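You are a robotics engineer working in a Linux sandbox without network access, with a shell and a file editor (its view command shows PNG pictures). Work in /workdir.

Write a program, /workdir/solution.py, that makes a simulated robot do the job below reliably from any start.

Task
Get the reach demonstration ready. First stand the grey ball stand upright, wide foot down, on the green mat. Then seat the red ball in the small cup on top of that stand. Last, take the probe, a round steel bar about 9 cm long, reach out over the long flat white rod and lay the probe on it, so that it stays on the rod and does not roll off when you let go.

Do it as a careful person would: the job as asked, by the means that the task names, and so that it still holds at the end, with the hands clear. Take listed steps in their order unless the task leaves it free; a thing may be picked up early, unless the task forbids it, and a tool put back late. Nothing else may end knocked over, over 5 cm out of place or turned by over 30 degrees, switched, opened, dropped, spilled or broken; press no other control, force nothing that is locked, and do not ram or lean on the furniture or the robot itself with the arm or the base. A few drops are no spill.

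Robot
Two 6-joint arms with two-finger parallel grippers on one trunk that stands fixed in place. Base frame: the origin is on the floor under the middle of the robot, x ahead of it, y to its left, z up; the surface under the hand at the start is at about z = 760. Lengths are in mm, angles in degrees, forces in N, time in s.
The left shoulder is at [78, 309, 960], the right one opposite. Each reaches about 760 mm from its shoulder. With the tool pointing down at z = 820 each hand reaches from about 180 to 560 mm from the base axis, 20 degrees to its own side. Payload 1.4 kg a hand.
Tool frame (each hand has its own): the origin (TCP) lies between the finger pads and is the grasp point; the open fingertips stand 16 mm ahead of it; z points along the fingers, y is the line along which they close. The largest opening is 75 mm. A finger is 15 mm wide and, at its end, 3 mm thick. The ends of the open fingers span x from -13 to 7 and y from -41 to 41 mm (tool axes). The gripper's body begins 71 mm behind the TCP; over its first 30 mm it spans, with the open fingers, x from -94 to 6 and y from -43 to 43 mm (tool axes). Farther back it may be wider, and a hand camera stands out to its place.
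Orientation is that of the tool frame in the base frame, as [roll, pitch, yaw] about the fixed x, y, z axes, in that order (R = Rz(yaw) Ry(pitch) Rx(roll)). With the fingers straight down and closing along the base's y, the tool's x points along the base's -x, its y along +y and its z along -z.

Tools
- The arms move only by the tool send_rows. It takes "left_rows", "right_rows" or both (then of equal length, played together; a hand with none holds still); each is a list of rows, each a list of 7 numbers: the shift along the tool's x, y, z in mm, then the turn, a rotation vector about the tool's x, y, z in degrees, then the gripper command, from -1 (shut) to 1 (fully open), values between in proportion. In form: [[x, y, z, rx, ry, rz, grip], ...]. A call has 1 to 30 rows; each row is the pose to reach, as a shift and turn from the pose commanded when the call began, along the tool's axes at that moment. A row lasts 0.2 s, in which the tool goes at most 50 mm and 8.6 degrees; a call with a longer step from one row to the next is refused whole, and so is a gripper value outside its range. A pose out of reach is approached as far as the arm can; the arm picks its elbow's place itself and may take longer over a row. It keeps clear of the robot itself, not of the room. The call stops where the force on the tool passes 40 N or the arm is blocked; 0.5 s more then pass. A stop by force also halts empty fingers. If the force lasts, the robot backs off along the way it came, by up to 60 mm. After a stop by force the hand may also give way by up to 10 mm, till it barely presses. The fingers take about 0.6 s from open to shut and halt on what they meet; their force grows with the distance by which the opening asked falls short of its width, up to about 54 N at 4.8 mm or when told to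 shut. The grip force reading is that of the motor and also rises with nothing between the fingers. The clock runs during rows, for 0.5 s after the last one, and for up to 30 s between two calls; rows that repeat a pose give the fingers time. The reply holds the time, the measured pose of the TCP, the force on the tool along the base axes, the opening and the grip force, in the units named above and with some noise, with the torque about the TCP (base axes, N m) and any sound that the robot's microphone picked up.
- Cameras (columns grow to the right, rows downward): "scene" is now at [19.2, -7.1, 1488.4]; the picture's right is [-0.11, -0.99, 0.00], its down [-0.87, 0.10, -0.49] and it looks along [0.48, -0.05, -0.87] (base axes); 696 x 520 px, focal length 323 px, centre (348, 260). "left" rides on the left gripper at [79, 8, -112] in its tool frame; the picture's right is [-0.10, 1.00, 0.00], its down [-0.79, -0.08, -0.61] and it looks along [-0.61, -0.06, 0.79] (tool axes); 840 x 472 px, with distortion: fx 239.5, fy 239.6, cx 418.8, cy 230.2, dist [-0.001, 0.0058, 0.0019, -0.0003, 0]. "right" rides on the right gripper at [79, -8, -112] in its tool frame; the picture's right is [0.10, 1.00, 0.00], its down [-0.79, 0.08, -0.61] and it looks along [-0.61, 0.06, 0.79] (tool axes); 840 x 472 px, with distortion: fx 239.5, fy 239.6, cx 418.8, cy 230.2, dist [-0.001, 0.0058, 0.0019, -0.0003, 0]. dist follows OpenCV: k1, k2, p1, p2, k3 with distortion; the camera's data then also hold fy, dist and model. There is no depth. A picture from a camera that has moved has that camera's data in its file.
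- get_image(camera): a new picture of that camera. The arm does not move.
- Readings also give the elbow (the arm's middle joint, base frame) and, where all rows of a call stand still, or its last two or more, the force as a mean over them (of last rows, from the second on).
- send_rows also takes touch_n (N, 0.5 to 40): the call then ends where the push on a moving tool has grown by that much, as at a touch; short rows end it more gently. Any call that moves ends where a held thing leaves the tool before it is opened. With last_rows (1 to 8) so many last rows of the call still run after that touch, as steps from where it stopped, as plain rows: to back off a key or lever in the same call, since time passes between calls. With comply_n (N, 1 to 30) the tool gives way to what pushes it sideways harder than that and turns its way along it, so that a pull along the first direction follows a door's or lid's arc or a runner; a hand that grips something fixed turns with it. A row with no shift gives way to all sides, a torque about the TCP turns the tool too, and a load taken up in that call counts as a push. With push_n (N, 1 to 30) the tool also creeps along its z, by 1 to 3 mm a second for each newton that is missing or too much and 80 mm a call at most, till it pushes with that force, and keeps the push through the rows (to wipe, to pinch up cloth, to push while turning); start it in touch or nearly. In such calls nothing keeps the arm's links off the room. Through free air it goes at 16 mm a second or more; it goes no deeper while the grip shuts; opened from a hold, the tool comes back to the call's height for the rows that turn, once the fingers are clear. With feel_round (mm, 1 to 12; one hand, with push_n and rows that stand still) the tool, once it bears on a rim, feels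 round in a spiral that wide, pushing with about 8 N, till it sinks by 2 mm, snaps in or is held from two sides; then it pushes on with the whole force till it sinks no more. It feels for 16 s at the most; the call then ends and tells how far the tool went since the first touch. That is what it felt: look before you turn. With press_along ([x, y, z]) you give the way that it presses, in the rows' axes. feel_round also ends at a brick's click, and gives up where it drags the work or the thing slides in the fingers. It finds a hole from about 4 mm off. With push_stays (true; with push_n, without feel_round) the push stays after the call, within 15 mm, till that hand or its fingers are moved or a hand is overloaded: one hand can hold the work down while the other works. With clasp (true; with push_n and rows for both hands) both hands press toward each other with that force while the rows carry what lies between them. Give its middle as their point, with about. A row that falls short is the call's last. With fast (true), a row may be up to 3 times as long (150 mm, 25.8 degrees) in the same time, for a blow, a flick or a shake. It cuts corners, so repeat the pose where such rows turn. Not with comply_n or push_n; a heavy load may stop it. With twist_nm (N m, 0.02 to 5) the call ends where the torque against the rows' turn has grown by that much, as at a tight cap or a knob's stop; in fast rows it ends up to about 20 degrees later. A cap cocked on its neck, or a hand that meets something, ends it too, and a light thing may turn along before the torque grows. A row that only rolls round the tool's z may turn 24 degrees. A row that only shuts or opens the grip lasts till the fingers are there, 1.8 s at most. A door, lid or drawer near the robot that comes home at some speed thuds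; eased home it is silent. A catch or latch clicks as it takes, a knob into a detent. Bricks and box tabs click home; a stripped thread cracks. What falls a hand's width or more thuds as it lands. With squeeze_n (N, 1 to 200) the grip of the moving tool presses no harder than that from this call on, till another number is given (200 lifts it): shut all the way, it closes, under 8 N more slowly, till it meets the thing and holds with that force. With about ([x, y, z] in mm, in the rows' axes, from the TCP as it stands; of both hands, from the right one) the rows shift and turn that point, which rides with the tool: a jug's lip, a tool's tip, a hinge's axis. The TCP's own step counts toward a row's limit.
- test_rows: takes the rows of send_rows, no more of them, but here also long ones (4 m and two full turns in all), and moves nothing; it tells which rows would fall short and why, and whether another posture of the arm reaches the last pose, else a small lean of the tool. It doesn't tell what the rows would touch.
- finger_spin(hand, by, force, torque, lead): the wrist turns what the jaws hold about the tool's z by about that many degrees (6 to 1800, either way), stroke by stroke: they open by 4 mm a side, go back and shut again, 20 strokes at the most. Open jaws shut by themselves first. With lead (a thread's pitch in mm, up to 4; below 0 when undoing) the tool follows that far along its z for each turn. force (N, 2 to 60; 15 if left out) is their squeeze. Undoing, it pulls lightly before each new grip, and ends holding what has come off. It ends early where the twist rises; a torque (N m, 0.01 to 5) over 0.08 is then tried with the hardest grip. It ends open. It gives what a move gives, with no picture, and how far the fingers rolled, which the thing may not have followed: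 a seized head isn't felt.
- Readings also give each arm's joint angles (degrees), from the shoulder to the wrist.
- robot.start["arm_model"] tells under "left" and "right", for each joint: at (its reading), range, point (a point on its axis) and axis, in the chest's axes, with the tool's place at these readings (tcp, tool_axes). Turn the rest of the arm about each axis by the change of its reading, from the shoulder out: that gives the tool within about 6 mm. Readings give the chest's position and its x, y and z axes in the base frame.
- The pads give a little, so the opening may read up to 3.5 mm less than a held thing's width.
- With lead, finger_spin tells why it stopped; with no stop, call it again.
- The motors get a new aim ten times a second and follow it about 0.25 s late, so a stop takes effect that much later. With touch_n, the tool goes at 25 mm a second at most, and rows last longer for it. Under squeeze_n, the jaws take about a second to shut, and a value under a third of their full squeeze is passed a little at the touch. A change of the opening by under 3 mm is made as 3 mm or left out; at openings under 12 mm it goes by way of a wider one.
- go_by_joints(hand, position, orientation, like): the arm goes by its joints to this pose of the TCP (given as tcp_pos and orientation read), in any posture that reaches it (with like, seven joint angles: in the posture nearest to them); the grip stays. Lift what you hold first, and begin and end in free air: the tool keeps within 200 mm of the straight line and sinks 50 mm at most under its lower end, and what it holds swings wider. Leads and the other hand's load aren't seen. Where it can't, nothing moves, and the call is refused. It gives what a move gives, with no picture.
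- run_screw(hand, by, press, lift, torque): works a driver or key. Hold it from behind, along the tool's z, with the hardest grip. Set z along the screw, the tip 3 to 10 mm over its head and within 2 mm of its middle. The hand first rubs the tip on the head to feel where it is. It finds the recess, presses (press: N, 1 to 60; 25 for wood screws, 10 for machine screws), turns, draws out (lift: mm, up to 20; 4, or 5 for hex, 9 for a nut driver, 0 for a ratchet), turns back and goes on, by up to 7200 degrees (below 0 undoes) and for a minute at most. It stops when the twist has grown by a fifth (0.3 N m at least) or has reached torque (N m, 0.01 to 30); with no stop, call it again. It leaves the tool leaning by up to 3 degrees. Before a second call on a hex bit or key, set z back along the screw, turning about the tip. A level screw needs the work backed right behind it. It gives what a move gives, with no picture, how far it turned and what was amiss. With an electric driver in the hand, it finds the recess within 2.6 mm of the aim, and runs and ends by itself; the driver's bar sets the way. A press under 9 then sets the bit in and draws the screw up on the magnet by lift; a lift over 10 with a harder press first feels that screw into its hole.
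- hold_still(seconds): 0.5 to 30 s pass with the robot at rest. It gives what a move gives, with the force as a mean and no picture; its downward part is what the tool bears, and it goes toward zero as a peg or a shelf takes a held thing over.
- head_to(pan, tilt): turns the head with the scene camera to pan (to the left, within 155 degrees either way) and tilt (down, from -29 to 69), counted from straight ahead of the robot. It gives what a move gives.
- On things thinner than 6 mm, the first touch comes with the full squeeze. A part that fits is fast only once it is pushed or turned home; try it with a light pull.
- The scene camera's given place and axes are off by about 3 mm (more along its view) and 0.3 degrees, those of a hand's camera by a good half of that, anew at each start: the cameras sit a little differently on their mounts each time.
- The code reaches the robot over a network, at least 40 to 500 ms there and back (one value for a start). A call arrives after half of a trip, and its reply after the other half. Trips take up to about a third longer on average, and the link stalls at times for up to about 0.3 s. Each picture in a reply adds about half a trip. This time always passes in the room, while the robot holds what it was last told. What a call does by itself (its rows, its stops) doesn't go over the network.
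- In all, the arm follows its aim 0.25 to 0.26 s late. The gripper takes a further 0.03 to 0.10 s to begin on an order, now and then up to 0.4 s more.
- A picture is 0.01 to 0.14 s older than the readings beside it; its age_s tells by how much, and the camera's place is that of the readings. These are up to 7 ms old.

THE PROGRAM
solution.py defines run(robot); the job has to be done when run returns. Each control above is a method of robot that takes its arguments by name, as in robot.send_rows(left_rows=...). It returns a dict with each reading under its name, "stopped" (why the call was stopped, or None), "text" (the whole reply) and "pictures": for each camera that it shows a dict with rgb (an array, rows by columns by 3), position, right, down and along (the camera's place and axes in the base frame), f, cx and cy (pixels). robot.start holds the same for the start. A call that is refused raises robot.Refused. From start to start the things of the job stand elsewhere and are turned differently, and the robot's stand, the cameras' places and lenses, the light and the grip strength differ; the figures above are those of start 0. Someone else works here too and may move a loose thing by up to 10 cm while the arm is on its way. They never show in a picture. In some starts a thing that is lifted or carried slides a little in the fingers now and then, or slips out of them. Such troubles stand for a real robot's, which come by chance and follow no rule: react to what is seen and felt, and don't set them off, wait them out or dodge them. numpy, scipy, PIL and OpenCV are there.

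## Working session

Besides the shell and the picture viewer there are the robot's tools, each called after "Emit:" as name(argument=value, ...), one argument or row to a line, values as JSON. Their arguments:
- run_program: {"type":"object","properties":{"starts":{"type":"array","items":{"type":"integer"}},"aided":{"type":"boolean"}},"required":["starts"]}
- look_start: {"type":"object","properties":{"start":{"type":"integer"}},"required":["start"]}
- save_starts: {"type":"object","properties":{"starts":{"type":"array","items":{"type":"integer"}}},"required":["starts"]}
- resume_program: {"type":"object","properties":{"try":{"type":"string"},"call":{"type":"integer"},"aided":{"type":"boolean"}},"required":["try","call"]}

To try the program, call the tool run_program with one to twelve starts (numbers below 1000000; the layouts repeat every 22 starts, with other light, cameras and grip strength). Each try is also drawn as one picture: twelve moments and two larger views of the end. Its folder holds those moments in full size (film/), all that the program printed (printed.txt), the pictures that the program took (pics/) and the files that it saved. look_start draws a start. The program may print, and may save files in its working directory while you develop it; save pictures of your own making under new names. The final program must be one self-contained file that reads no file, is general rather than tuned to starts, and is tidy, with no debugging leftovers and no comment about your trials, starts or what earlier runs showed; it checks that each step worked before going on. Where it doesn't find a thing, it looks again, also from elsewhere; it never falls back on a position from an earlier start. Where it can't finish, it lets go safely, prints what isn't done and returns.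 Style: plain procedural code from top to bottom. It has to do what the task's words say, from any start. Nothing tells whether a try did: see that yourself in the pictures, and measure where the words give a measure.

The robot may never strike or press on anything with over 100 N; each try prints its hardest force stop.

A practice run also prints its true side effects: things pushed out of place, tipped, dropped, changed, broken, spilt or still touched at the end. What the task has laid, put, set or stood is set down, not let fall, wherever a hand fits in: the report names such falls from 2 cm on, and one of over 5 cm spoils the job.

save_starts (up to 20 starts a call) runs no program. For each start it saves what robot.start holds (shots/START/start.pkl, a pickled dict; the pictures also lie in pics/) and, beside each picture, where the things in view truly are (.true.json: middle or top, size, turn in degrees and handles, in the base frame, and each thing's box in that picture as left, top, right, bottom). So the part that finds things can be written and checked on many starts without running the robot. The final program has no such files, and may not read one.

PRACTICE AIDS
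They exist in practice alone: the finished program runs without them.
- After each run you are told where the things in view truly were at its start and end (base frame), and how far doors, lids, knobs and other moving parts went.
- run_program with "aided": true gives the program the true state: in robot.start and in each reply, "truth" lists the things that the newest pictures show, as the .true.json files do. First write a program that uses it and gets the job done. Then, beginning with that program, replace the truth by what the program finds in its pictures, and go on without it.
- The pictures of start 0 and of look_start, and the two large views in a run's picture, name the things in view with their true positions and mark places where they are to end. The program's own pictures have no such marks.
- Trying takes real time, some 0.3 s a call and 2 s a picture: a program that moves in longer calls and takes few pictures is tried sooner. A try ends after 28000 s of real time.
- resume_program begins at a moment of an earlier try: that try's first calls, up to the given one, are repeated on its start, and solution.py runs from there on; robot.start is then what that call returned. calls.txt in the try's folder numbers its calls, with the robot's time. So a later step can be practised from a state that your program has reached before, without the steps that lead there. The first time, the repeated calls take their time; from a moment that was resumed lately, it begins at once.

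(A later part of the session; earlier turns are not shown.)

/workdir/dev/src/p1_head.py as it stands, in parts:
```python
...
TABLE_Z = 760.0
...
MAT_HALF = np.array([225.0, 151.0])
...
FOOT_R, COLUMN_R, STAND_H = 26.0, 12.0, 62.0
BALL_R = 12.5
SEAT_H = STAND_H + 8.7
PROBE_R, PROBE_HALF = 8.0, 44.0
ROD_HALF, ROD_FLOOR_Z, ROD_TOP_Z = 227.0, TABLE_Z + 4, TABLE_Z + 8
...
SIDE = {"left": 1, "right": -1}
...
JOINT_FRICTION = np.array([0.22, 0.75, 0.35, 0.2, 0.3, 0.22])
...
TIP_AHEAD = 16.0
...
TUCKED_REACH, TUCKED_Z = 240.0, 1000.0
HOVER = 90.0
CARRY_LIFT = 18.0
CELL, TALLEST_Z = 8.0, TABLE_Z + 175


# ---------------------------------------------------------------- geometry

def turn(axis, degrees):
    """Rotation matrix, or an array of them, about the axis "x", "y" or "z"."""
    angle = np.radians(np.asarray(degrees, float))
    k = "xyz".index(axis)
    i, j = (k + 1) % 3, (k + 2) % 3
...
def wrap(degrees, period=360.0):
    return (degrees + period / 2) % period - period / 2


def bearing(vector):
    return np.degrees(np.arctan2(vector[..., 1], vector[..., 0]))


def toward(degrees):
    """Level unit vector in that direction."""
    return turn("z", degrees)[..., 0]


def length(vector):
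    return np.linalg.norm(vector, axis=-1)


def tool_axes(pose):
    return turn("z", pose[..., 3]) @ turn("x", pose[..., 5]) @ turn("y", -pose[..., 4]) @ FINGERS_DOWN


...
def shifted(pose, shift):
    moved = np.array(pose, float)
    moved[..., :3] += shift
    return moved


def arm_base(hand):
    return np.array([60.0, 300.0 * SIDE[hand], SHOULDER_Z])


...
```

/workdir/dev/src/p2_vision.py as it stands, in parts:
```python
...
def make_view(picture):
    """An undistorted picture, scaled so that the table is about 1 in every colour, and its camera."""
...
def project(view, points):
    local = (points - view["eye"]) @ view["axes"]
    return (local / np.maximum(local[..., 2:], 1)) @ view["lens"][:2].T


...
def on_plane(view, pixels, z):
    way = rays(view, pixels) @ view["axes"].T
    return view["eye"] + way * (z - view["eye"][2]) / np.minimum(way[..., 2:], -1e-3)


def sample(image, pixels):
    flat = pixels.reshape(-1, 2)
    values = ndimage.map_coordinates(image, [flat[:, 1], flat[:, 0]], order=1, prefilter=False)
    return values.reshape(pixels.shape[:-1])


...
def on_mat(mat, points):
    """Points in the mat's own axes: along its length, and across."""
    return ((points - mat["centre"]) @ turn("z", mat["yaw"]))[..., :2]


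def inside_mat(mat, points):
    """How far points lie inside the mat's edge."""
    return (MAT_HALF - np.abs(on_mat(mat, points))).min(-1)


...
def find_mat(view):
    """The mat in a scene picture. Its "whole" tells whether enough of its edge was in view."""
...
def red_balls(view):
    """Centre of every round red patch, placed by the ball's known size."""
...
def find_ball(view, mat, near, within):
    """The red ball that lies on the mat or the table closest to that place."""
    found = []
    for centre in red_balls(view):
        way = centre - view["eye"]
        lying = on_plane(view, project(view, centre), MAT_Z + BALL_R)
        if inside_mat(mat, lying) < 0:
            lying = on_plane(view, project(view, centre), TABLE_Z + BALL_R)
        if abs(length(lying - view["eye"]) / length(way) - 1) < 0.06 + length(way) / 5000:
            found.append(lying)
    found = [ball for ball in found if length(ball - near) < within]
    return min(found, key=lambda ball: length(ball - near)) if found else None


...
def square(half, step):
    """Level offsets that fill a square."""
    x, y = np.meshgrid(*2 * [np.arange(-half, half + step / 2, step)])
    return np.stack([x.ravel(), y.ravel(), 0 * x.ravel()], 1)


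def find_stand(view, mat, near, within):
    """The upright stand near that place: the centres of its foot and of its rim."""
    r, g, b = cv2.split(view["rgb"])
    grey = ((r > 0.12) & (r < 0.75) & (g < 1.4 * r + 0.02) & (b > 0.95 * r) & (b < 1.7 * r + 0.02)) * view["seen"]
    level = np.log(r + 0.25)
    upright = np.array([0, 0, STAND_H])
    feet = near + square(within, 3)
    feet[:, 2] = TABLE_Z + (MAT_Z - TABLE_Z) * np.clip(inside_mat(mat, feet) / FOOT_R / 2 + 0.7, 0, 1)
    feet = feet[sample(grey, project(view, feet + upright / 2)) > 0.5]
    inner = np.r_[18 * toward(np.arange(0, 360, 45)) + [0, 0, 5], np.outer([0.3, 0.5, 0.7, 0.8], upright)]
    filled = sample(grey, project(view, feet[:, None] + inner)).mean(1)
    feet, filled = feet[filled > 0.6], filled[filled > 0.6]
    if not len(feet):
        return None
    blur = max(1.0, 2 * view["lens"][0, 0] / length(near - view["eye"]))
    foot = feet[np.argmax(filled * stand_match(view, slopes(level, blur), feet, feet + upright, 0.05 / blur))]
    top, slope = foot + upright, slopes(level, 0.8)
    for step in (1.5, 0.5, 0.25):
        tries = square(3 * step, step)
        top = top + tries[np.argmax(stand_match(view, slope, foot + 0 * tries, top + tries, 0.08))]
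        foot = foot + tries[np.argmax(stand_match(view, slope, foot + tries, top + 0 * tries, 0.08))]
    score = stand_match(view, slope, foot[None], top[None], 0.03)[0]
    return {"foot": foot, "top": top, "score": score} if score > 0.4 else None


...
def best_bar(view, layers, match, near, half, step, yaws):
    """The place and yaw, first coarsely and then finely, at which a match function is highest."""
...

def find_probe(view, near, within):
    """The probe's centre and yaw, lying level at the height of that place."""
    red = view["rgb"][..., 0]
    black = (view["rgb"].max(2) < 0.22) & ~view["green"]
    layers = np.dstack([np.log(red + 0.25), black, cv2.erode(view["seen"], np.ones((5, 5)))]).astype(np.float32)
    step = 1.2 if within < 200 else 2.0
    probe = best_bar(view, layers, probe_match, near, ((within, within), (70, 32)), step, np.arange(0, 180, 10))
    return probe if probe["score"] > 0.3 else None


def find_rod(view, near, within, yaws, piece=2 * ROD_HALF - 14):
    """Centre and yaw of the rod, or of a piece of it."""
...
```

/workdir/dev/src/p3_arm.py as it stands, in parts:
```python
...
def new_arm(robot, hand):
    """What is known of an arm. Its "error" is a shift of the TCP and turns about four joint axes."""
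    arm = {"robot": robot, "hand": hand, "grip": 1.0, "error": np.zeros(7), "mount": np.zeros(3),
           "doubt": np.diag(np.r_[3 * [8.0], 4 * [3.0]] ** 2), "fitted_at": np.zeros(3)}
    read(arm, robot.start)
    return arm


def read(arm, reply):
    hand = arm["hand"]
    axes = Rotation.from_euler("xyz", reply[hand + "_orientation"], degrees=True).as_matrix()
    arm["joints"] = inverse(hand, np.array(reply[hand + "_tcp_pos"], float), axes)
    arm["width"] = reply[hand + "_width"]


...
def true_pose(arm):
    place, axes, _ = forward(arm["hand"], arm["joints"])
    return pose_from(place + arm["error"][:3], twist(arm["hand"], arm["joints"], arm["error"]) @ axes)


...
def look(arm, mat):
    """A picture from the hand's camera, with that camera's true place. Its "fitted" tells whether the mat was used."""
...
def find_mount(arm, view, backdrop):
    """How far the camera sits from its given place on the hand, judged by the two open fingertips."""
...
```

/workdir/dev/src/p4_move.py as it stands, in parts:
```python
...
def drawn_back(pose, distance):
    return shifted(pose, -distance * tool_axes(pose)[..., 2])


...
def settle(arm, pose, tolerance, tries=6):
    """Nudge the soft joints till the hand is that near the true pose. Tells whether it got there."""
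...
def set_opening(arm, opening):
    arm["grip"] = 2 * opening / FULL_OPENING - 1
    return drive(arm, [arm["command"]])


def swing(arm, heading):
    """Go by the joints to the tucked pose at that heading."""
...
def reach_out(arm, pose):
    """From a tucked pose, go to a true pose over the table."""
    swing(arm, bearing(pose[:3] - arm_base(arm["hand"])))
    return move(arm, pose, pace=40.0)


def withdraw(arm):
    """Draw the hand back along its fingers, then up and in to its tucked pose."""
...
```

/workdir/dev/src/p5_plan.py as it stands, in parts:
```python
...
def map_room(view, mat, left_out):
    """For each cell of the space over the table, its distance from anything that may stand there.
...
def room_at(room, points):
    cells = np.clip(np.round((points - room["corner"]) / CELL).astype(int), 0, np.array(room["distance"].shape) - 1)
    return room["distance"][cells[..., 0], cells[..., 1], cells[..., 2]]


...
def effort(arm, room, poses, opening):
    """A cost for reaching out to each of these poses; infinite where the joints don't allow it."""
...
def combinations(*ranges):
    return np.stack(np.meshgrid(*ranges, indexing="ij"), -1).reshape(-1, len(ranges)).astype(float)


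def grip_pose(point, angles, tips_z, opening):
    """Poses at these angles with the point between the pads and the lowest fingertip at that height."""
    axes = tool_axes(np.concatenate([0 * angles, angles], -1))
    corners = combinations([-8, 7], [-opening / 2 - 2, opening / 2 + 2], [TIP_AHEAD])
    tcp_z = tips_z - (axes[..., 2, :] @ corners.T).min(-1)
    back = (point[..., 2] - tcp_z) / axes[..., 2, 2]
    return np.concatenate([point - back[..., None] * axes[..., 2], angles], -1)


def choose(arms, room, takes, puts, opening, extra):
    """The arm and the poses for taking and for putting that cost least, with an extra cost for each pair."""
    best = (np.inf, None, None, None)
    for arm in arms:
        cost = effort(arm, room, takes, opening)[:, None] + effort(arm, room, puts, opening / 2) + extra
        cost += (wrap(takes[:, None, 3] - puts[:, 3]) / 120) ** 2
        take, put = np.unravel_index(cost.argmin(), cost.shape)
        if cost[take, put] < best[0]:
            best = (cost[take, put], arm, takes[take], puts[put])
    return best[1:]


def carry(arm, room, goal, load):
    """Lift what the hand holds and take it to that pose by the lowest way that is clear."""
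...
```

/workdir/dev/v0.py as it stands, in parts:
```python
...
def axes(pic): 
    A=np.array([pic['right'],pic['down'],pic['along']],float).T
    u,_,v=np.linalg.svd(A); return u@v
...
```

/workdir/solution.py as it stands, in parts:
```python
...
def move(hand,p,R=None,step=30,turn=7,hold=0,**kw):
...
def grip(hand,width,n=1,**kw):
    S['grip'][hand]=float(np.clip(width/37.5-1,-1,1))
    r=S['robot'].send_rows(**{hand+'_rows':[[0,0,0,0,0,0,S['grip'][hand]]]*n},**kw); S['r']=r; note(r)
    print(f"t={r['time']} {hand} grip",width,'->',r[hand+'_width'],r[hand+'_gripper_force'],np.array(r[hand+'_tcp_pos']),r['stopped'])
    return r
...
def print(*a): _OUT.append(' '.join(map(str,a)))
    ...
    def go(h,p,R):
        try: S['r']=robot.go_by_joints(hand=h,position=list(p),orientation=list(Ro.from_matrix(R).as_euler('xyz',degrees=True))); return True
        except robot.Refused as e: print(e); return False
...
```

View /tmp/a.png

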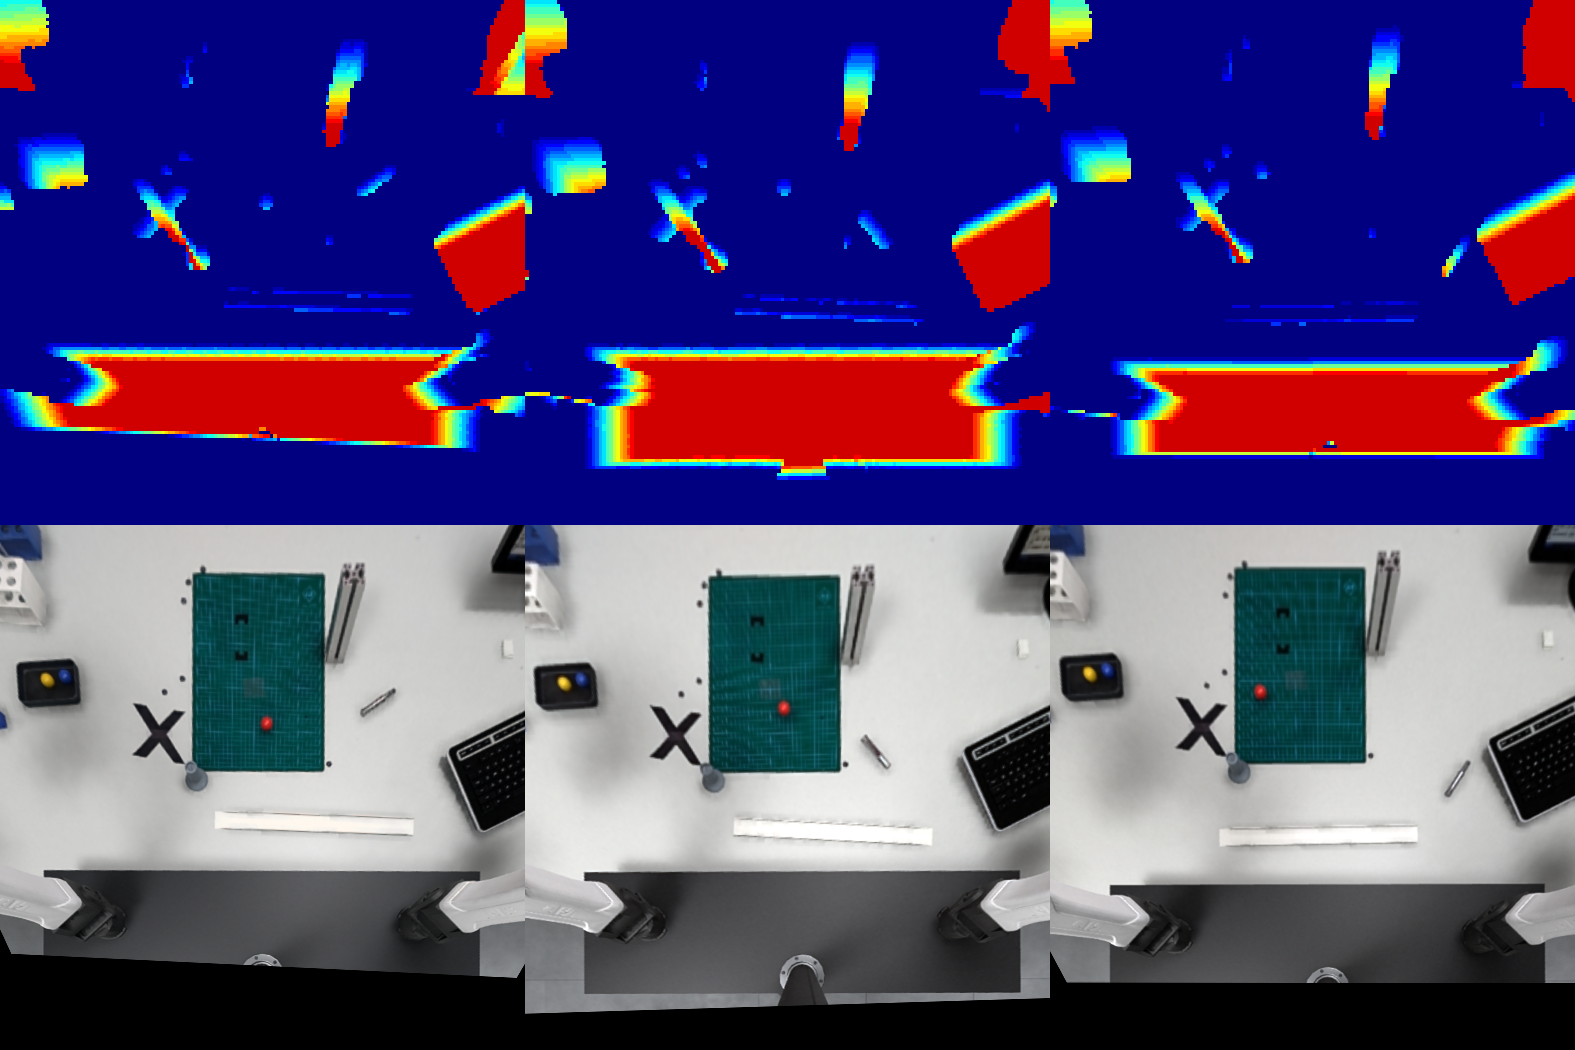

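```bash
cd /workdir/dev; python - <<'E'
s=open('src/p2_vision.py').read()
s=s.replace('''    return min(found, key=lambda ball: length(ball - near)) if found else None''','''    return {"centre": min(found, key=lambda ball: length(ball - near))} if found else None''')
s=s.replace('''    """The upright stand near that place: the centres of its foot and of its rim."""''','''    """The upright stand near that place: the centres of its foot, of its rim and of where it is gripped."""''')
s=s.replace('''    return {"foot": foot, "top": top, "score": score} if score > 0.4 else None''','''    return {"foot": foot, "top": top, "centre": foot + 0.72 * (top - foot), "score": score} if score > 0.4 else None''')
s=s.replace('''def find_probe(view, near, within):
    """The probe's centre and yaw, lying level at the height of that place."""''','''def find_probe(view, mat, near, within):
    """The centre and yaw of the probe near that place."""''')
s=s.replace('''    probe = best_bar(view, layers, probe_match, near,''','''    near = np.r_[near[:2], TABLE_Z + PROBE_R]
    probe = best_bar(view, layers, probe_match, near,''')
open('src/p2_vision.py','w').write(s)
E
cat > src/p6_job.py <<'E'
# ---------------------------------------------------------------- looking round

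def scene_view(robot, pan):
    robot.head_to(pan=float(pan), tilt=58.0)
    return make_view(robot.get_image(camera="scene")["pictures"]["scene"])


def park(arms, heading, apart=60):
    for arm in arms:
        withdraw(arm)
        swing(arm, heading + apart * SIDE[arm["hand"]])


def locate_mat(robot, arms):
    """Turn the head to the mat and get the arms out of its view. Gives the mat and that view."""
    pan = robot.start["head pan, tilt"][0]
    for offset in (0, 50, -50, 100, -100):
        mat = find_mat(scene_view(robot, np.clip(pan + offset, -150, 150)))
        for apart in (60, 80):
            if mat is not None:
                park(arms, bearing(mat["centre"]), apart)
                mat = find_mat(scene_view(robot, bearing(mat["centre"])))
            if mat is not None and mat["whole"]:
                return mat
    return None


def look_out(arm, mat, heading, reach):
    """A hand picture of the table from well above it."""
    pose = np.r_[arm_base(arm["hand"])[:2] + reach * toward(heading)[:2], TUCKED_Z - 50, heading, 20, 0]
    reach_out(arm, pose)
    return look(arm, mat)


def calibrate(arm, mat):
    """Find the camera's place on the hand, then the arm's error. Tells whether the mat could be fitted."""
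    hand, backdrop = arm["hand"], 0
    near_end = mat["centre"] - MAT_HALF[0] * toward(bearing(mat["centre"])) - arm_base(hand)
    for offset in (40, 20, 0, -20, 60):
        swing(arm, bearing(near_end) + offset * SIDE[hand])
        view = make_view(arm["robot"].get_image(camera=hand)["pictures"][hand])
        backdrop = np.maximum(backdrop, view["rgb"][..., 0])
        mount = find_mount(arm, view, backdrop)
        if mount is not None:
            arm["mount"] = mount
            break
    for offset in (0, 12, -12):
        if look_out(arm, mat, bearing(near_end) + offset, min(length(near_end[:2]), 420))["fitted"]:
            return True
    return False


def seat_of(stand):
    return stand["top"] + [0, 0, SEAT_H - STAND_H]


def seated_ball(view, stand):
    """The ball, if it sits in the stand's cup: it is seen at the seat and it hides the cup."""
    seat = seat_of(stand)
    r, g, b = cv2.split(cv2.blur(view["rgb"], (3, 3)))
    hidden = sample(r - 1.4 * np.maximum(g, b), project(view, stand["top"])) > 0
    for centre in red_balls(view):
        if hidden and length(on_plane(view, project(view, centre), seat[2]) - seat) < 8:
            return {"centre": seat, "seated": True}
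    return None


def note_things(scene, view):
    """Add to the scene whatever this view shows that is still missing."""
    mat = scene["mat"]
    middle = mat["centre"] * [0.75, 0.75, 1]
    scene["stand"] = scene["stand"] or find_stand(view, mat, middle, 350)
    scene["ball"] = scene["ball"] or scene["stand"] and seated_ball(view, scene["stand"]) or find_ball(view, mat, middle, 450)
    scene["rod"] = scene["rod"] or find_rod(view, middle, (350, 350), np.arange(0, 180, 2.0))
    scene["probe"] = scene["probe"] or find_probe(view, mat, middle, 450)
    return all(scene.values())


def survey(robot, arms, mat):
    """Find the things with the scene camera and, where it doesn't show one, with the hands' cameras."""
    heading = bearing(mat["centre"])
    park(arms, heading)
    scene = {"view": scene_view(robot, heading), "mat": mat, "stand": None, "ball": None, "probe": None, "rod": None}
    found = note_things(scene, scene["view"])
    for offset, reach in ((0, 300), (-35, 300), (25, 380)):
        for arm in arms:
            if not found:
                found = note_things(scene, look_out(arm, mat, heading + offset * SIDE[arm["hand"]], reach))
                park([arm], heading)
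    return scene


def stand_is_on_mat(scene):
    return bool(scene["stand"]) and inside_mat(scene["mat"], scene["stand"]["foot"]) > FOOT_R + 6


def ball_is_seated(scene):
    return bool(scene["ball"]) and "seated" in scene["ball"]


def probe_is_on_rod(scene):
    probe, rod = scene["probe"], scene["rod"]
    if not probe or not rod:
        return False
    along, across = np.abs(on_mat(rod, probe["centre"]))
    return along < ROD_HALF - PROBE_HALF and across < 13 and abs(wrap(probe["yaw"] - rod["yaw"], 180)) < 15


# ---------------------------------------------------------------- taking and putting

def holds(arm, grip):
    return -5 < arm["width"] - grip["width"] < 3


def pick_up(arm, mat, thing, pose, grip, find):
    """Close in on a thing, measuring it anew on the way, and grip it. Gives the thing as last seen."""
    if not reach_out(arm, drawn_back(pose, HOVER)) or not set_opening(arm, grip["opening"]):
        return None
    for distance, allowed in ((45, 25), (0, 12), (0, 7), (0, 7), (0, 7)):
        seen = find(look(arm, mat), mat, thing["centre"], 30)
        if seen is None or length(seen["centre"] - thing["centre"]) > allowed:
            return None
        skew = wrap(seen.get("yaw", 0) - thing.get("yaw", 0), 180)
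        if abs(skew) > allowed:
            return None
        thing, pose = seen, grip_pose(seen["centre"], pose[3:] + [skew, 0, 0], grip)
        if length(true_pose(arm)[:3] - pose[:3]) < grip["tolerance"]:
            break
        if length(true_pose(arm)[:3] - pose[:3]) > 10 and not move(arm, drawn_back(pose, distance), pace=8.0):
            return None
        settle(arm, drawn_back(pose, distance), 0.6 * grip["tolerance"] + distance / 30)
    set_opening(arm, 0)
    if holds(arm, grip):
        return thing
    set_opening(arm, grip["opening"])
    return None


def in_hand(arm, points):
    """Points in the tool's axes."""
    pose = true_pose(arm)
    return (points - pose[:3]) @ tool_axes(pose)


def put_down(arm, pose, grip):
    """Lower the held thing till it bears lightly at that pose, and let go."""
    above, below = shifted(pose, [0, 0, 7]), shifted(pose, [0, 0, -grip["press"]])
    if length(true_pose(arm)[:3] - above[:3]) > 5:
        move(arm, above, pace=6.0)
    settle(arm, above, 2)
    move(arm, below, pace=3.0)
    settle(arm, below, grip["press"] + 1.5, tries=2)
    set_opening(arm, grip["width"] + grip["release"])


def put_back(arm, room, pose, grip, load):
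    """Return what the hand still holds to where it was taken."""
    if holds(arm, grip):
        carry(arm, room, shifted(pose, [0, 0, CARRY_LIFT]), load)
        put_down(arm, pose, grip)


def from_segment(points, start, end):
    """Level distance of points from the line between start and end."""
    run, offset = (end - start)[..., :2], (points - start)[..., :2]
    share = np.clip((offset * run).sum(-1) / ((run * run).sum(-1) + 1e-9), 0, 1)
    return length(offset - share[..., None] * run)


def spot_for_stand(scene, room):
    """A bare spot on the mat within easy reach that leaves the way to the ball and the probe free."""
    mat, foot = scene["mat"], scene["stand"]["foot"]
    spots = mat["centre"] + square(MAT_HALF[0], 10) @ turn("z", mat["yaw"]).T
    spots = spots[inside_mat(mat, spots) >= FOOT_R + 24]
    cost = length(spots - foot) / 150 + np.maximum(70 - room_at(room, spots), 0) / 5
    if scene["probe"]:
        cost += np.maximum(220 - length(spots - scene["probe"]["centre"]), 0) / 25
    ball = scene["ball"]["centre"] if scene["ball"] else mat["centre"]
    cost += np.maximum(min(length(ball - foot), 70) - from_segment(ball, foot, spots), 0) / 10
    by_hand = []
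    for hand in SIDE:
        base = arm_base(hand)
        wrist = ball + 170 * toward(bearing(base - ball))
        far = sum(np.maximum(length((place - base)[..., :2]) - 440, 0) ** 2 for place in (ball, spots))
        by_hand.append(far / 10000 + np.maximum(120 - from_segment(spots, ball, wrist), 0) / 12)
    return spots[np.argmin(cost + np.min(by_hand, 0))]


# ---------------------------------------------------------------- the three steps

def place_stand(arms, scene):
    mat, stand = scene["mat"], scene["stand"]
    room = map_room(scene["view"], mat, [([stand["foot"], stand["top"]], FOOT_R)])
    spot = spot_for_stand(scene, room)
    takes = grip_pose(stand["centre"], combinations(range(-180, 180, 15), range(0, 50, 5), [0]), STAND_GRIP)
    puts = shifted(takes, spot - stand["foot"])
    arm, take, put = choose(arms, room, takes, puts, STAND_GRIP, 1000 * np.abs(takes[:, None, 4] - puts[:, 4]))
    stand = arm and pick_up(arm, mat, stand, take, STAND_GRIP, find_stand)
    if not stand:
        return
    take = true_pose(arm)
    load = [[*in_hand(arm, stand["foot"] + [0, 0, 8]), FOOT_R]]
    put = np.r_[take[:3] + spot - stand["foot"], put[3], take[4:]]
    if carry(arm, room, shifted(put, [0, 0, 12]), load) and holds(arm, STAND_GRIP):
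        look(arm, mat)
        put_down(arm, put, STAND_GRIP)
    else:
        put_back(arm, room, take, STAND_GRIP, load)


def held_ball(arm, view):
    """The centre of the ball between the fingers."""
    balls = [ball for ball in red_balls(view) if length(in_hand(arm, ball)) < 25]
    return balls[0] if balls else None


def ball_over_cup(arm, mat, stand):
    """Bring the held ball to just above the cup. Gives the pose at which it is seated."""
    for gap in (10, 7, 7, 7):
        view = look(arm, mat)
        stand, ball = find_stand(view, mat, stand["foot"], 15), held_ball(arm, view)
        if stand is None or ball is None or not holds(arm, BALL_GRIP):
            return None
        shift = seat_of(stand) - ball
        put = shifted(true_pose(arm), shift)
        if length(shift[:2]) < 1.8 and shift[2] > -11:
            break
        above = shifted(put, [0, 0, gap])
        if length(true_pose(arm)[:3] - above[:3]) > 8 and not move(arm, above, pace=5.0):
            return None
        settle(arm, above, 1.5)
    return put


def seat_ball(arms, scene):
    mat, stand, ball = scene["mat"], scene["stand"], scene["ball"]
    room = map_room(scene["view"], mat, [(2 * [ball["centre"]], BALL_R)])
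    angles = combinations(range(-180, 180, 15), range(0, 50, 5), [0])
    takes, puts = grip_pose(ball["centre"], angles, BALL_GRIP), grip_pose(seat_of(stand), angles, BALL_GRIP)
    arm, take, put = choose(arms, room, takes, puts, BALL_GRIP, 0)
    ball = arm and pick_up(arm, mat, ball, take, BALL_GRIP, find_ball)
    if not ball:
        return
    take = true_pose(arm)
    load = [[*in_hand(arm, ball["centre"]), BALL_R]]
    put = ball_over_cup(arm, mat, stand) if carry(arm, room, shifted(put, [0, 0, 28]), load) else None
    if put is not None:
        put_down(arm, put, BALL_GRIP)
    else:
        put_back(arm, room, take, BALL_GRIP, load)


def probe_over_rod(arm, mat, rod, put, hold):
    """Bring the held probe to just above the rod and in line with it. Gives the pose at which it lies there."""
    for allowed in (20, 8):
        view = look(arm, mat)
        near = put[:3] + tool_axes(put) @ hold
        piece = find_rod(view, near, (1, 25), rod["yaw"] + np.arange(-8.0, 9, 2), 150)
        if piece is None or abs(on_mat(piece, near)[1]) > allowed or not holds(arm, PROBE_GRIP):
            return None
        put = np.r_[put[:3], put[3] + wrap(piece["yaw"] - put[3], 180), put[4:]]
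        put[:2] = (piece["centre"] - tool_axes(put) @ hold)[:2]
        if not move(arm, shifted(put, [0, 0, 15]), pace=6.0):
            return None
        settle(arm, shifted(put, [0, 0, 15]), 2)
    return put


def lay_probe(arms, scene):
    mat, probe, rod = scene["mat"], scene["probe"], scene["rod"]
    bars = [(bar["centre"] + np.outer([-half, half], toward(bar["yaw"])), radius)
            for bar, half, radius in ((probe, PROBE_HALF, PROBE_R + 3), (rod, ROD_HALF, 26))]
    room = map_room(scene["view"], mat, bars)
    pitches, both_ways = range(-20, 50, 5), np.array([0, 180])
    takes = grip_pose(probe["centre"], combinations(probe["yaw"] + both_ways, pitches, range(-24, 25, 4)), PROBE_GRIP)
    options = combinations(range(-120, 121, 30), rod["yaw"] + both_ways, pitches, [0])
    places = np.r_[rod["centre"][:2], ROD_FLOOR_Z + PROBE_R] + options[:, :1] * toward(rod["yaw"])
    puts = grip_pose(places, options[:, 1:], PROBE_GRIP)
    extra = 1000 * np.abs(takes[:, None, 4] - puts[:, 4]) + (options[:, 0] / 100) ** 2
    arm, take, put = choose(arms, room, takes, puts, PROBE_GRIP, extra)
    probe = arm and pick_up(arm, mat, probe, take, PROBE_GRIP, find_probe)
    if not probe:
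        return
    take = true_pose(arm)
    hold = in_hand(arm, probe["centre"]) * [1, 0, 1]
    load = [[*in_hand(arm, probe["centre"] + along * toward(probe["yaw"])), PROBE_R] for along in (-38, 38)]
    put[4] = take[4]
    put[2] = ROD_FLOOR_Z + PROBE_R - (tool_axes(put) @ hold)[2]
    put = probe_over_rod(arm, mat, rod, put, hold) if carry(arm, room, shifted(put, [0, 0, 22]), load) else None
    if put is not None:
        put_down(arm, put, PROBE_GRIP)
    else:
        put_back(arm, room, take, PROBE_GRIP, load)


def run(robot):
    arms = [new_arm(robot, hand) for hand in SIDE]
    mat = locate_mat(robot, arms)
    if mat is None:
        print("Nothing is done: the green mat was not found.")
        return
    for arm in arms:
        calibrate(arm, mat)
        park([arm], bearing(mat["centre"]))
    for _ in range(ROUNDS):
        scene = survey(robot, arms, mat)
        if not stand_is_on_mat(scene):
            if scene["stand"]:
                place_stand(arms, scene)
        elif not ball_is_seated(scene):
            if scene["ball"]:
                seat_ball(arms, scene)
        elif not probe_is_on_rod(scene):
            if scene["probe"] and scene["rod"]:
                lay_probe(arms, scene)
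        else:
            print("Done.")
            return
    park(arms, bearing(mat["centre"]))
    print("Not done.")
E
python - <<'E'
s=open('/workdir/dev/src/p1_head.py').read()
s=s.replace("CELL, TALLEST_Z = 8.0, TABLE_Z + 175\n",'''CELL, TALLEST_Z = 8.0, TABLE_Z + 175
ROUNDS = 6

# For each grip: the opening before it, the thing's width, how far the fingertips dip below the gripped
# point, how exact the hand has to be, how far it presses on in setting down, and how far it then opens.
STAND_GRIP = {"opening": 75, "width": 24, "dip": 16, "tolerance": 3.0, "press": 4, "release": 51}
BALL_GRIP = {"opening": 55, "width": 25, "dip": 9, "tolerance": 2.2, "press": 0, "release": 20}
PROBE_GRIP = {"opening": 38, "width": 16, "dip": 8, "tolerance": 3.0, "press": 4, "release": 7}
''')
open('/workdir/dev/src/p1_head.py','w').write(s)
s=open('/workdir/dev/src/p5_plan.py').read()
s=s.replace('''def grip_pose(point, angles, tips_z, opening):
    """Poses at these angles with the point between the pads and the lowest fingertip at that height."""''','''def grip_pose(point, angles, grip):
    """Poses at these angles with the point between the pads and the lowest fingertip at the grip's dip."""''')
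s=s.replace('''    corners = combinations([-8, 7], [-opening / 2 - 2, opening / 2 + 2], [TIP_AHEAD])
    tcp_z = tips_z - (axes[..., 2, :] @ corners.T).min(-1)
    back = (point[..., 2] - tcp_z) / axes[..., 2, 2]
''','''    corners = combinations([-8, 7], np.array([-1, 1]) * (grip["opening"] / 2 + 2), [TIP_AHEAD])
    back = (grip["dip"] + (axes[..., 2, :] @ corners.T).min(-1)) / axes[..., 2, 2]
''')
s=s.replace("def choose(arms, room, takes, puts, opening, extra):","def choose(arms, room, takes, puts, grip, extra):")
s=s.replace("effort(arm, room, takes, opening)[:, None] + effort(arm, room, puts, opening / 2) + extra",'''effort(arm, room, takes, grip["opening"])[:, None] + extra
        cost = cost + effort(arm, room, puts, grip["width"] + grip["release"])''')
open('/workdir/dev/src/p5_plan.py','w').write(s)
E
cat > wrap.py <<'E'


# ================= DEV =================
import pickle as _pk, traceback as _tb, time as _time
np.set_printoptions(precision=1, suppress=True, linewidth=200)
_OUT, _VIEWS, _T, _S = [], [], {}, {"t": 0, "depth": 0}
def _log(*a): _OUT.append(f"{_S['t']:6.1f} " + " ".join(str(x) for x in a))
def _tr(n): return np.array(_T[n]["centre"], float) if n in _T else np.full(3, np.nan)
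class _Spy:
    def __init__(s, r):
        s._r, s.start, s.Refused = r, r.start, r.Refused
        for t in r.start.get("truth", []): _T[t["name"]] = t
    def __getattr__(s, n):
        f = getattr(s._r, n)
        def g(**k):
            r = f(**k)
            _S["t"] = r.get("time", _S["t"])
            for t in r.get("truth", []):
                o = _T.get(t["name"])
                if o and "centre" in t and length(np.subtract(o["centre"], t["centre"])) > 2.5 and t["name"] in ("white rod", "green grid mat"): _log("MOVED", t["name"], o["centre"], t["centre"])
                _T[t["name"]] = t
            if r.get("stopped"): _log("STOP", n, r["stopped"])
            if n == "get_image":
                p = dict(r["pictures"][k["camera"]]); p["rgb"] = cv2.imencode(".png", np.ascontiguousarray(p["rgb"]))[1]
                _VIEWS.append({"cam": k["camera"], "pic": p, "r": _S.get("r"), "t": _S["t"], "truth": {a: b for a, b in _T.items() if "key" not in a}})
            elif "left_tcp_pos" in r: _S["r"] = {a: b for a, b in r.items() if a not in ("pictures", "truth", "text")}
            return r
        return g
def _wrap(name, after):
    f = globals()[name]
    def g(*a, **k):
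        r = f(*a, **k); after(r, *a, **k); return r
    globals()[name] = g
def _look(r, arm, mat):
    _VIEWS[-1].update(eye=r["eye"], axes=r["axes"], arm={k: v for k, v in arm.items() if k != "robot"}, mat=mat)
    _log(f"look#{len(_VIEWS)-1}", arm["hand"], r["fitted"], "err", arm["error"], "sd", np.sqrt(np.diag(arm["doubt"]))[:3], "at", true_pose(arm))
_wrap("look", _look)
def _off(): return _S.get("off", np.zeros(3))
def _mat(r, v):
    if r:
        if "green grid mat" in _T: _S["off"] = (r["centre"] - _tr("green grid mat")) * [1, 1, 0]
        _log("mat", r["centre"], round(r["yaw"], 2), r["whole"], "off", _off())
_wrap("find_mat", _mat)
_wrap("find_mount", lambda r, arm, *a: _log("mount", arm["hand"], r))
_wrap("find_stand", lambda r, *a: _log(f" stand#{len(_VIEWS)-1}", r and (r["foot"], "lean", (r["top"] - r["foot"])[:2], round(r["score"], 2), "vs", (r["foot"] + r["top"]) / 2 - _off() - _tr("grey ball stand"))))
_wrap("find_ball", lambda r, *a: _log(f" ball#{len(_VIEWS)-1}", r and (r["centre"], "vs", r["centre"] - _off() - _tr("red ball"))))
_wrap("seated_ball", lambda r, *a: _log(" seated", bool(r)))
_wrap("held_ball", lambda r, arm, v: _log(" held", None if r is None else (in_hand(arm, r), "vs", r - _off() - _tr("red ball"))))
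_wrap("find_probe", lambda r, *a: _log(f" probe#{len(_VIEWS)-1}", r and (r["centre"], round(r["yaw"], 1), round(r["score"], 2), "vs", r["centre"] - _off() - _tr("steel probe"), round(wrap(r["yaw"] - _T.get("steel probe", {}).get("yaw", np.nan), 180), 1))))
_wrap("find_rod", lambda r, *a: _log(f" rod#{len(_VIEWS)-1}", r and (r["centre"], round(r["yaw"], 1), round(r["score"], 2), "vs", on_mat(r, _tr("white rod") + _off()), round(wrap(r["yaw"] - _T.get("white rod", {}).get("yaw", np.nan), 180), 1))))
_wrap("move", lambda r, arm, *p, **k: _log("  move", r, p[-1], "miss", (true_pose(arm) - p[-1])[:3], "w", arm["width"]) if not r or p[-1][2] < 880 else None)
_wrap("settle", lambda r, arm, p, *a, **k: _log("  settle", r, "miss", (true_pose(arm) - p)[:3], "lead", np.round((arm["command"] - arm["joints"]) / JOINT_FRICTION, 1)))
_wrap("set_opening", lambda r, arm, w: _log("  open", w, "->", arm["width"], true_pose(arm)))
_wrap("choose", lambda r, *a: _log("CHOOSE", r[0] and r[0]["hand"], r[1], r[2]))
_run = run
def run(robot):
    try: _run(_Spy(robot))
    except Exception: print(_tb.format_exc()[-900:])
    print("t", _S["t"], "pics", len(_VIEWS), "tries", sum("CHOOSE" in l for l in _OUT), "stops", sum("STOP" in l for l in _OUT))
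    import re
    open("out.txt", "w").write(re.sub(r"array\(|np\.float\d+\(|[(),']", "", "\n".join(_OUT))); _pk.dump(_VIEWS, open("views.pkl", "wb"))
E
cat > mk.sh <<'E'
#!/bin/bash
cd /workdir/dev; cat src/p*.py > ../solution.py; [ "$1" = final ] || cat wrap.py >> ../solution.py; python -c "import ast;ast.parse(open('/workdir/solution.py').read())" && wc ../solution.py
E
chmod +x mk.sh; ./mk.sh
```

```text
 1197  7576 58182 ../solution.py
```

Emit:
run_program(
  starts=[1],
  aided=true,
)

```text
start 1: the program ran to its end; ended at 196 s after 138 calls; force stops 0; side effects: none; picture: runs/010_start1/film.png
truly, at the start (base frame, mm): grey ball stand middle [389.0, 200.0, 793.0], turned -90.0 degrees; green grid mat middle [636.0, 60.0, 761.0], turned -90.0 degrees; red ball middle [547.0, 38.0, 775.0], turned 64.0 degrees; ball stand cup top [387.0, 200.0, 819.0], turned -90.0 degrees; steel probe middle [452.0, -170.0, 768.0], turned 41.0 degrees; white rod middle [274.0, -72.0, 764.0], turned -93.0 degrees; paper letter x middle [498.0, 287.0, 762.0], turned -90.0 degrees; esc key middle [407.0, -399.0, 793.0], slid to -0.0 (shut 0.0, open 3.0); media web key middle [435.0, -390.0, 793.0], slid to -0.0 (shut 0.0, open 1.0); grave key middle [387.0, -409.0, 791.0], slid to -0.0 (shut 0.0, open 3.0); tab key middle [372.0, -422.0, 790.0], slid to -0.0 (shut 0.0, open 3.0); media mail key middle [443.0, -407.0, 793.0], slid to -0.0 (shut 0.0, open 1.0); caps key middle [356.0, -432.0, 788.0], slid to -0.0 (shut 0.0, open 3.0); one key middle [396.0, -426.0, 791.0], slid to -0.0 (shut 0.0, open 3.0); shift key middle [342.0, -445.0, 787.0], slid to -0.0 (shut 0.0, open 3.0); ctrl key middle [321.0, -447.0, 785.0], slid to -0.0 (shut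 0.0, open 3.0)
truly, at the end (base frame, mm): grey ball stand middle [568.0, 156.0, 794.0], turned -90.0 degrees; green grid mat middle [636.0, 60.0, 761.0], turned -90.0 degrees; red ball middle [568.0, 156.0, 834.0], turned 93.0 degrees; ball stand cup top [568.0, 156.0, 820.0], turned -90.0 degrees; steel probe middle [452.0, -170.0, 768.0], turned 41.0 degrees; white rod middle [274.0, -72.0, 764.0], turned -93.0 degrees; ctrl key middle [321.0, -447.0, 785.0], slid to -0.0 (shut 0.0, open 3.0); fn key middle [333.0, -471.0, 785.0], slid to -0.0 (shut 0.0, open 3.0); alt key middle [344.0, -492.0, 785.0], slid to -0.0 (shut 0.0, open 3.0); shift key middle [342.0, -445.0, 787.0], slid to -0.0 (shut 0.0, open 3.0); letter z key middle [355.0, -473.0, 787.0], slid to -0.0 (shut 0.0, open 3.0); caps key middle [356.0, -432.0, 788.0], slid to -0.0 (shut 0.0, open 3.0); letter x key middle [364.0, -490.0, 787.0], slid to -0.0 (shut 0.0, open 3.0); letter a key middle [368.0, -456.0, 788.0], slid to -0.0 (shut 0.0, open 3.0); letter c key middle [373.0, -507.0, 787.0], slid to -0.0 (shut 0.0, open 3.0); letter s key middle [377.0, -473.0, 788.0], slid to -0.0 (shut 0.0, open 3.0)
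truly, parts that move: esc key slides from 0 (shut) to 3 (open) mm: -0 at the start, -0 to -0 on the way, -0 at the end; media web key slides from 0 (shut) to 1 (open) mm: -0 at the start, -0 to -0 on the way, -0 at the end; grave key slides from 0 (shut) to 3 (open) mm: -0 at the start, -0 to -0 on the way, -0 at the end; tab key slides from 0 (shut) to 3 (open) mm: -0 at the start, -0 to -0 on the way, -0 at the end; media mail key slides from 0 (shut) to 1 (open) mm: -0 at the start, -0 to -0 on the way, -0 at the end; caps key slides from 0 (shut) to 3 (open) mm: -0 at the start, -0 to -0 on the way, -0 at the end; one key slides from 0 (shut) to 3 (open) mm: -0 at the start, -0 to -0 on the way, -0 at the end; shift key slides from 0 (shut) to 3 (open) mm: -0 at the start, -0 to -0 on the way, -0 at the end
Not done.
t 196.4 pics 28 tries 6 stops 0
```

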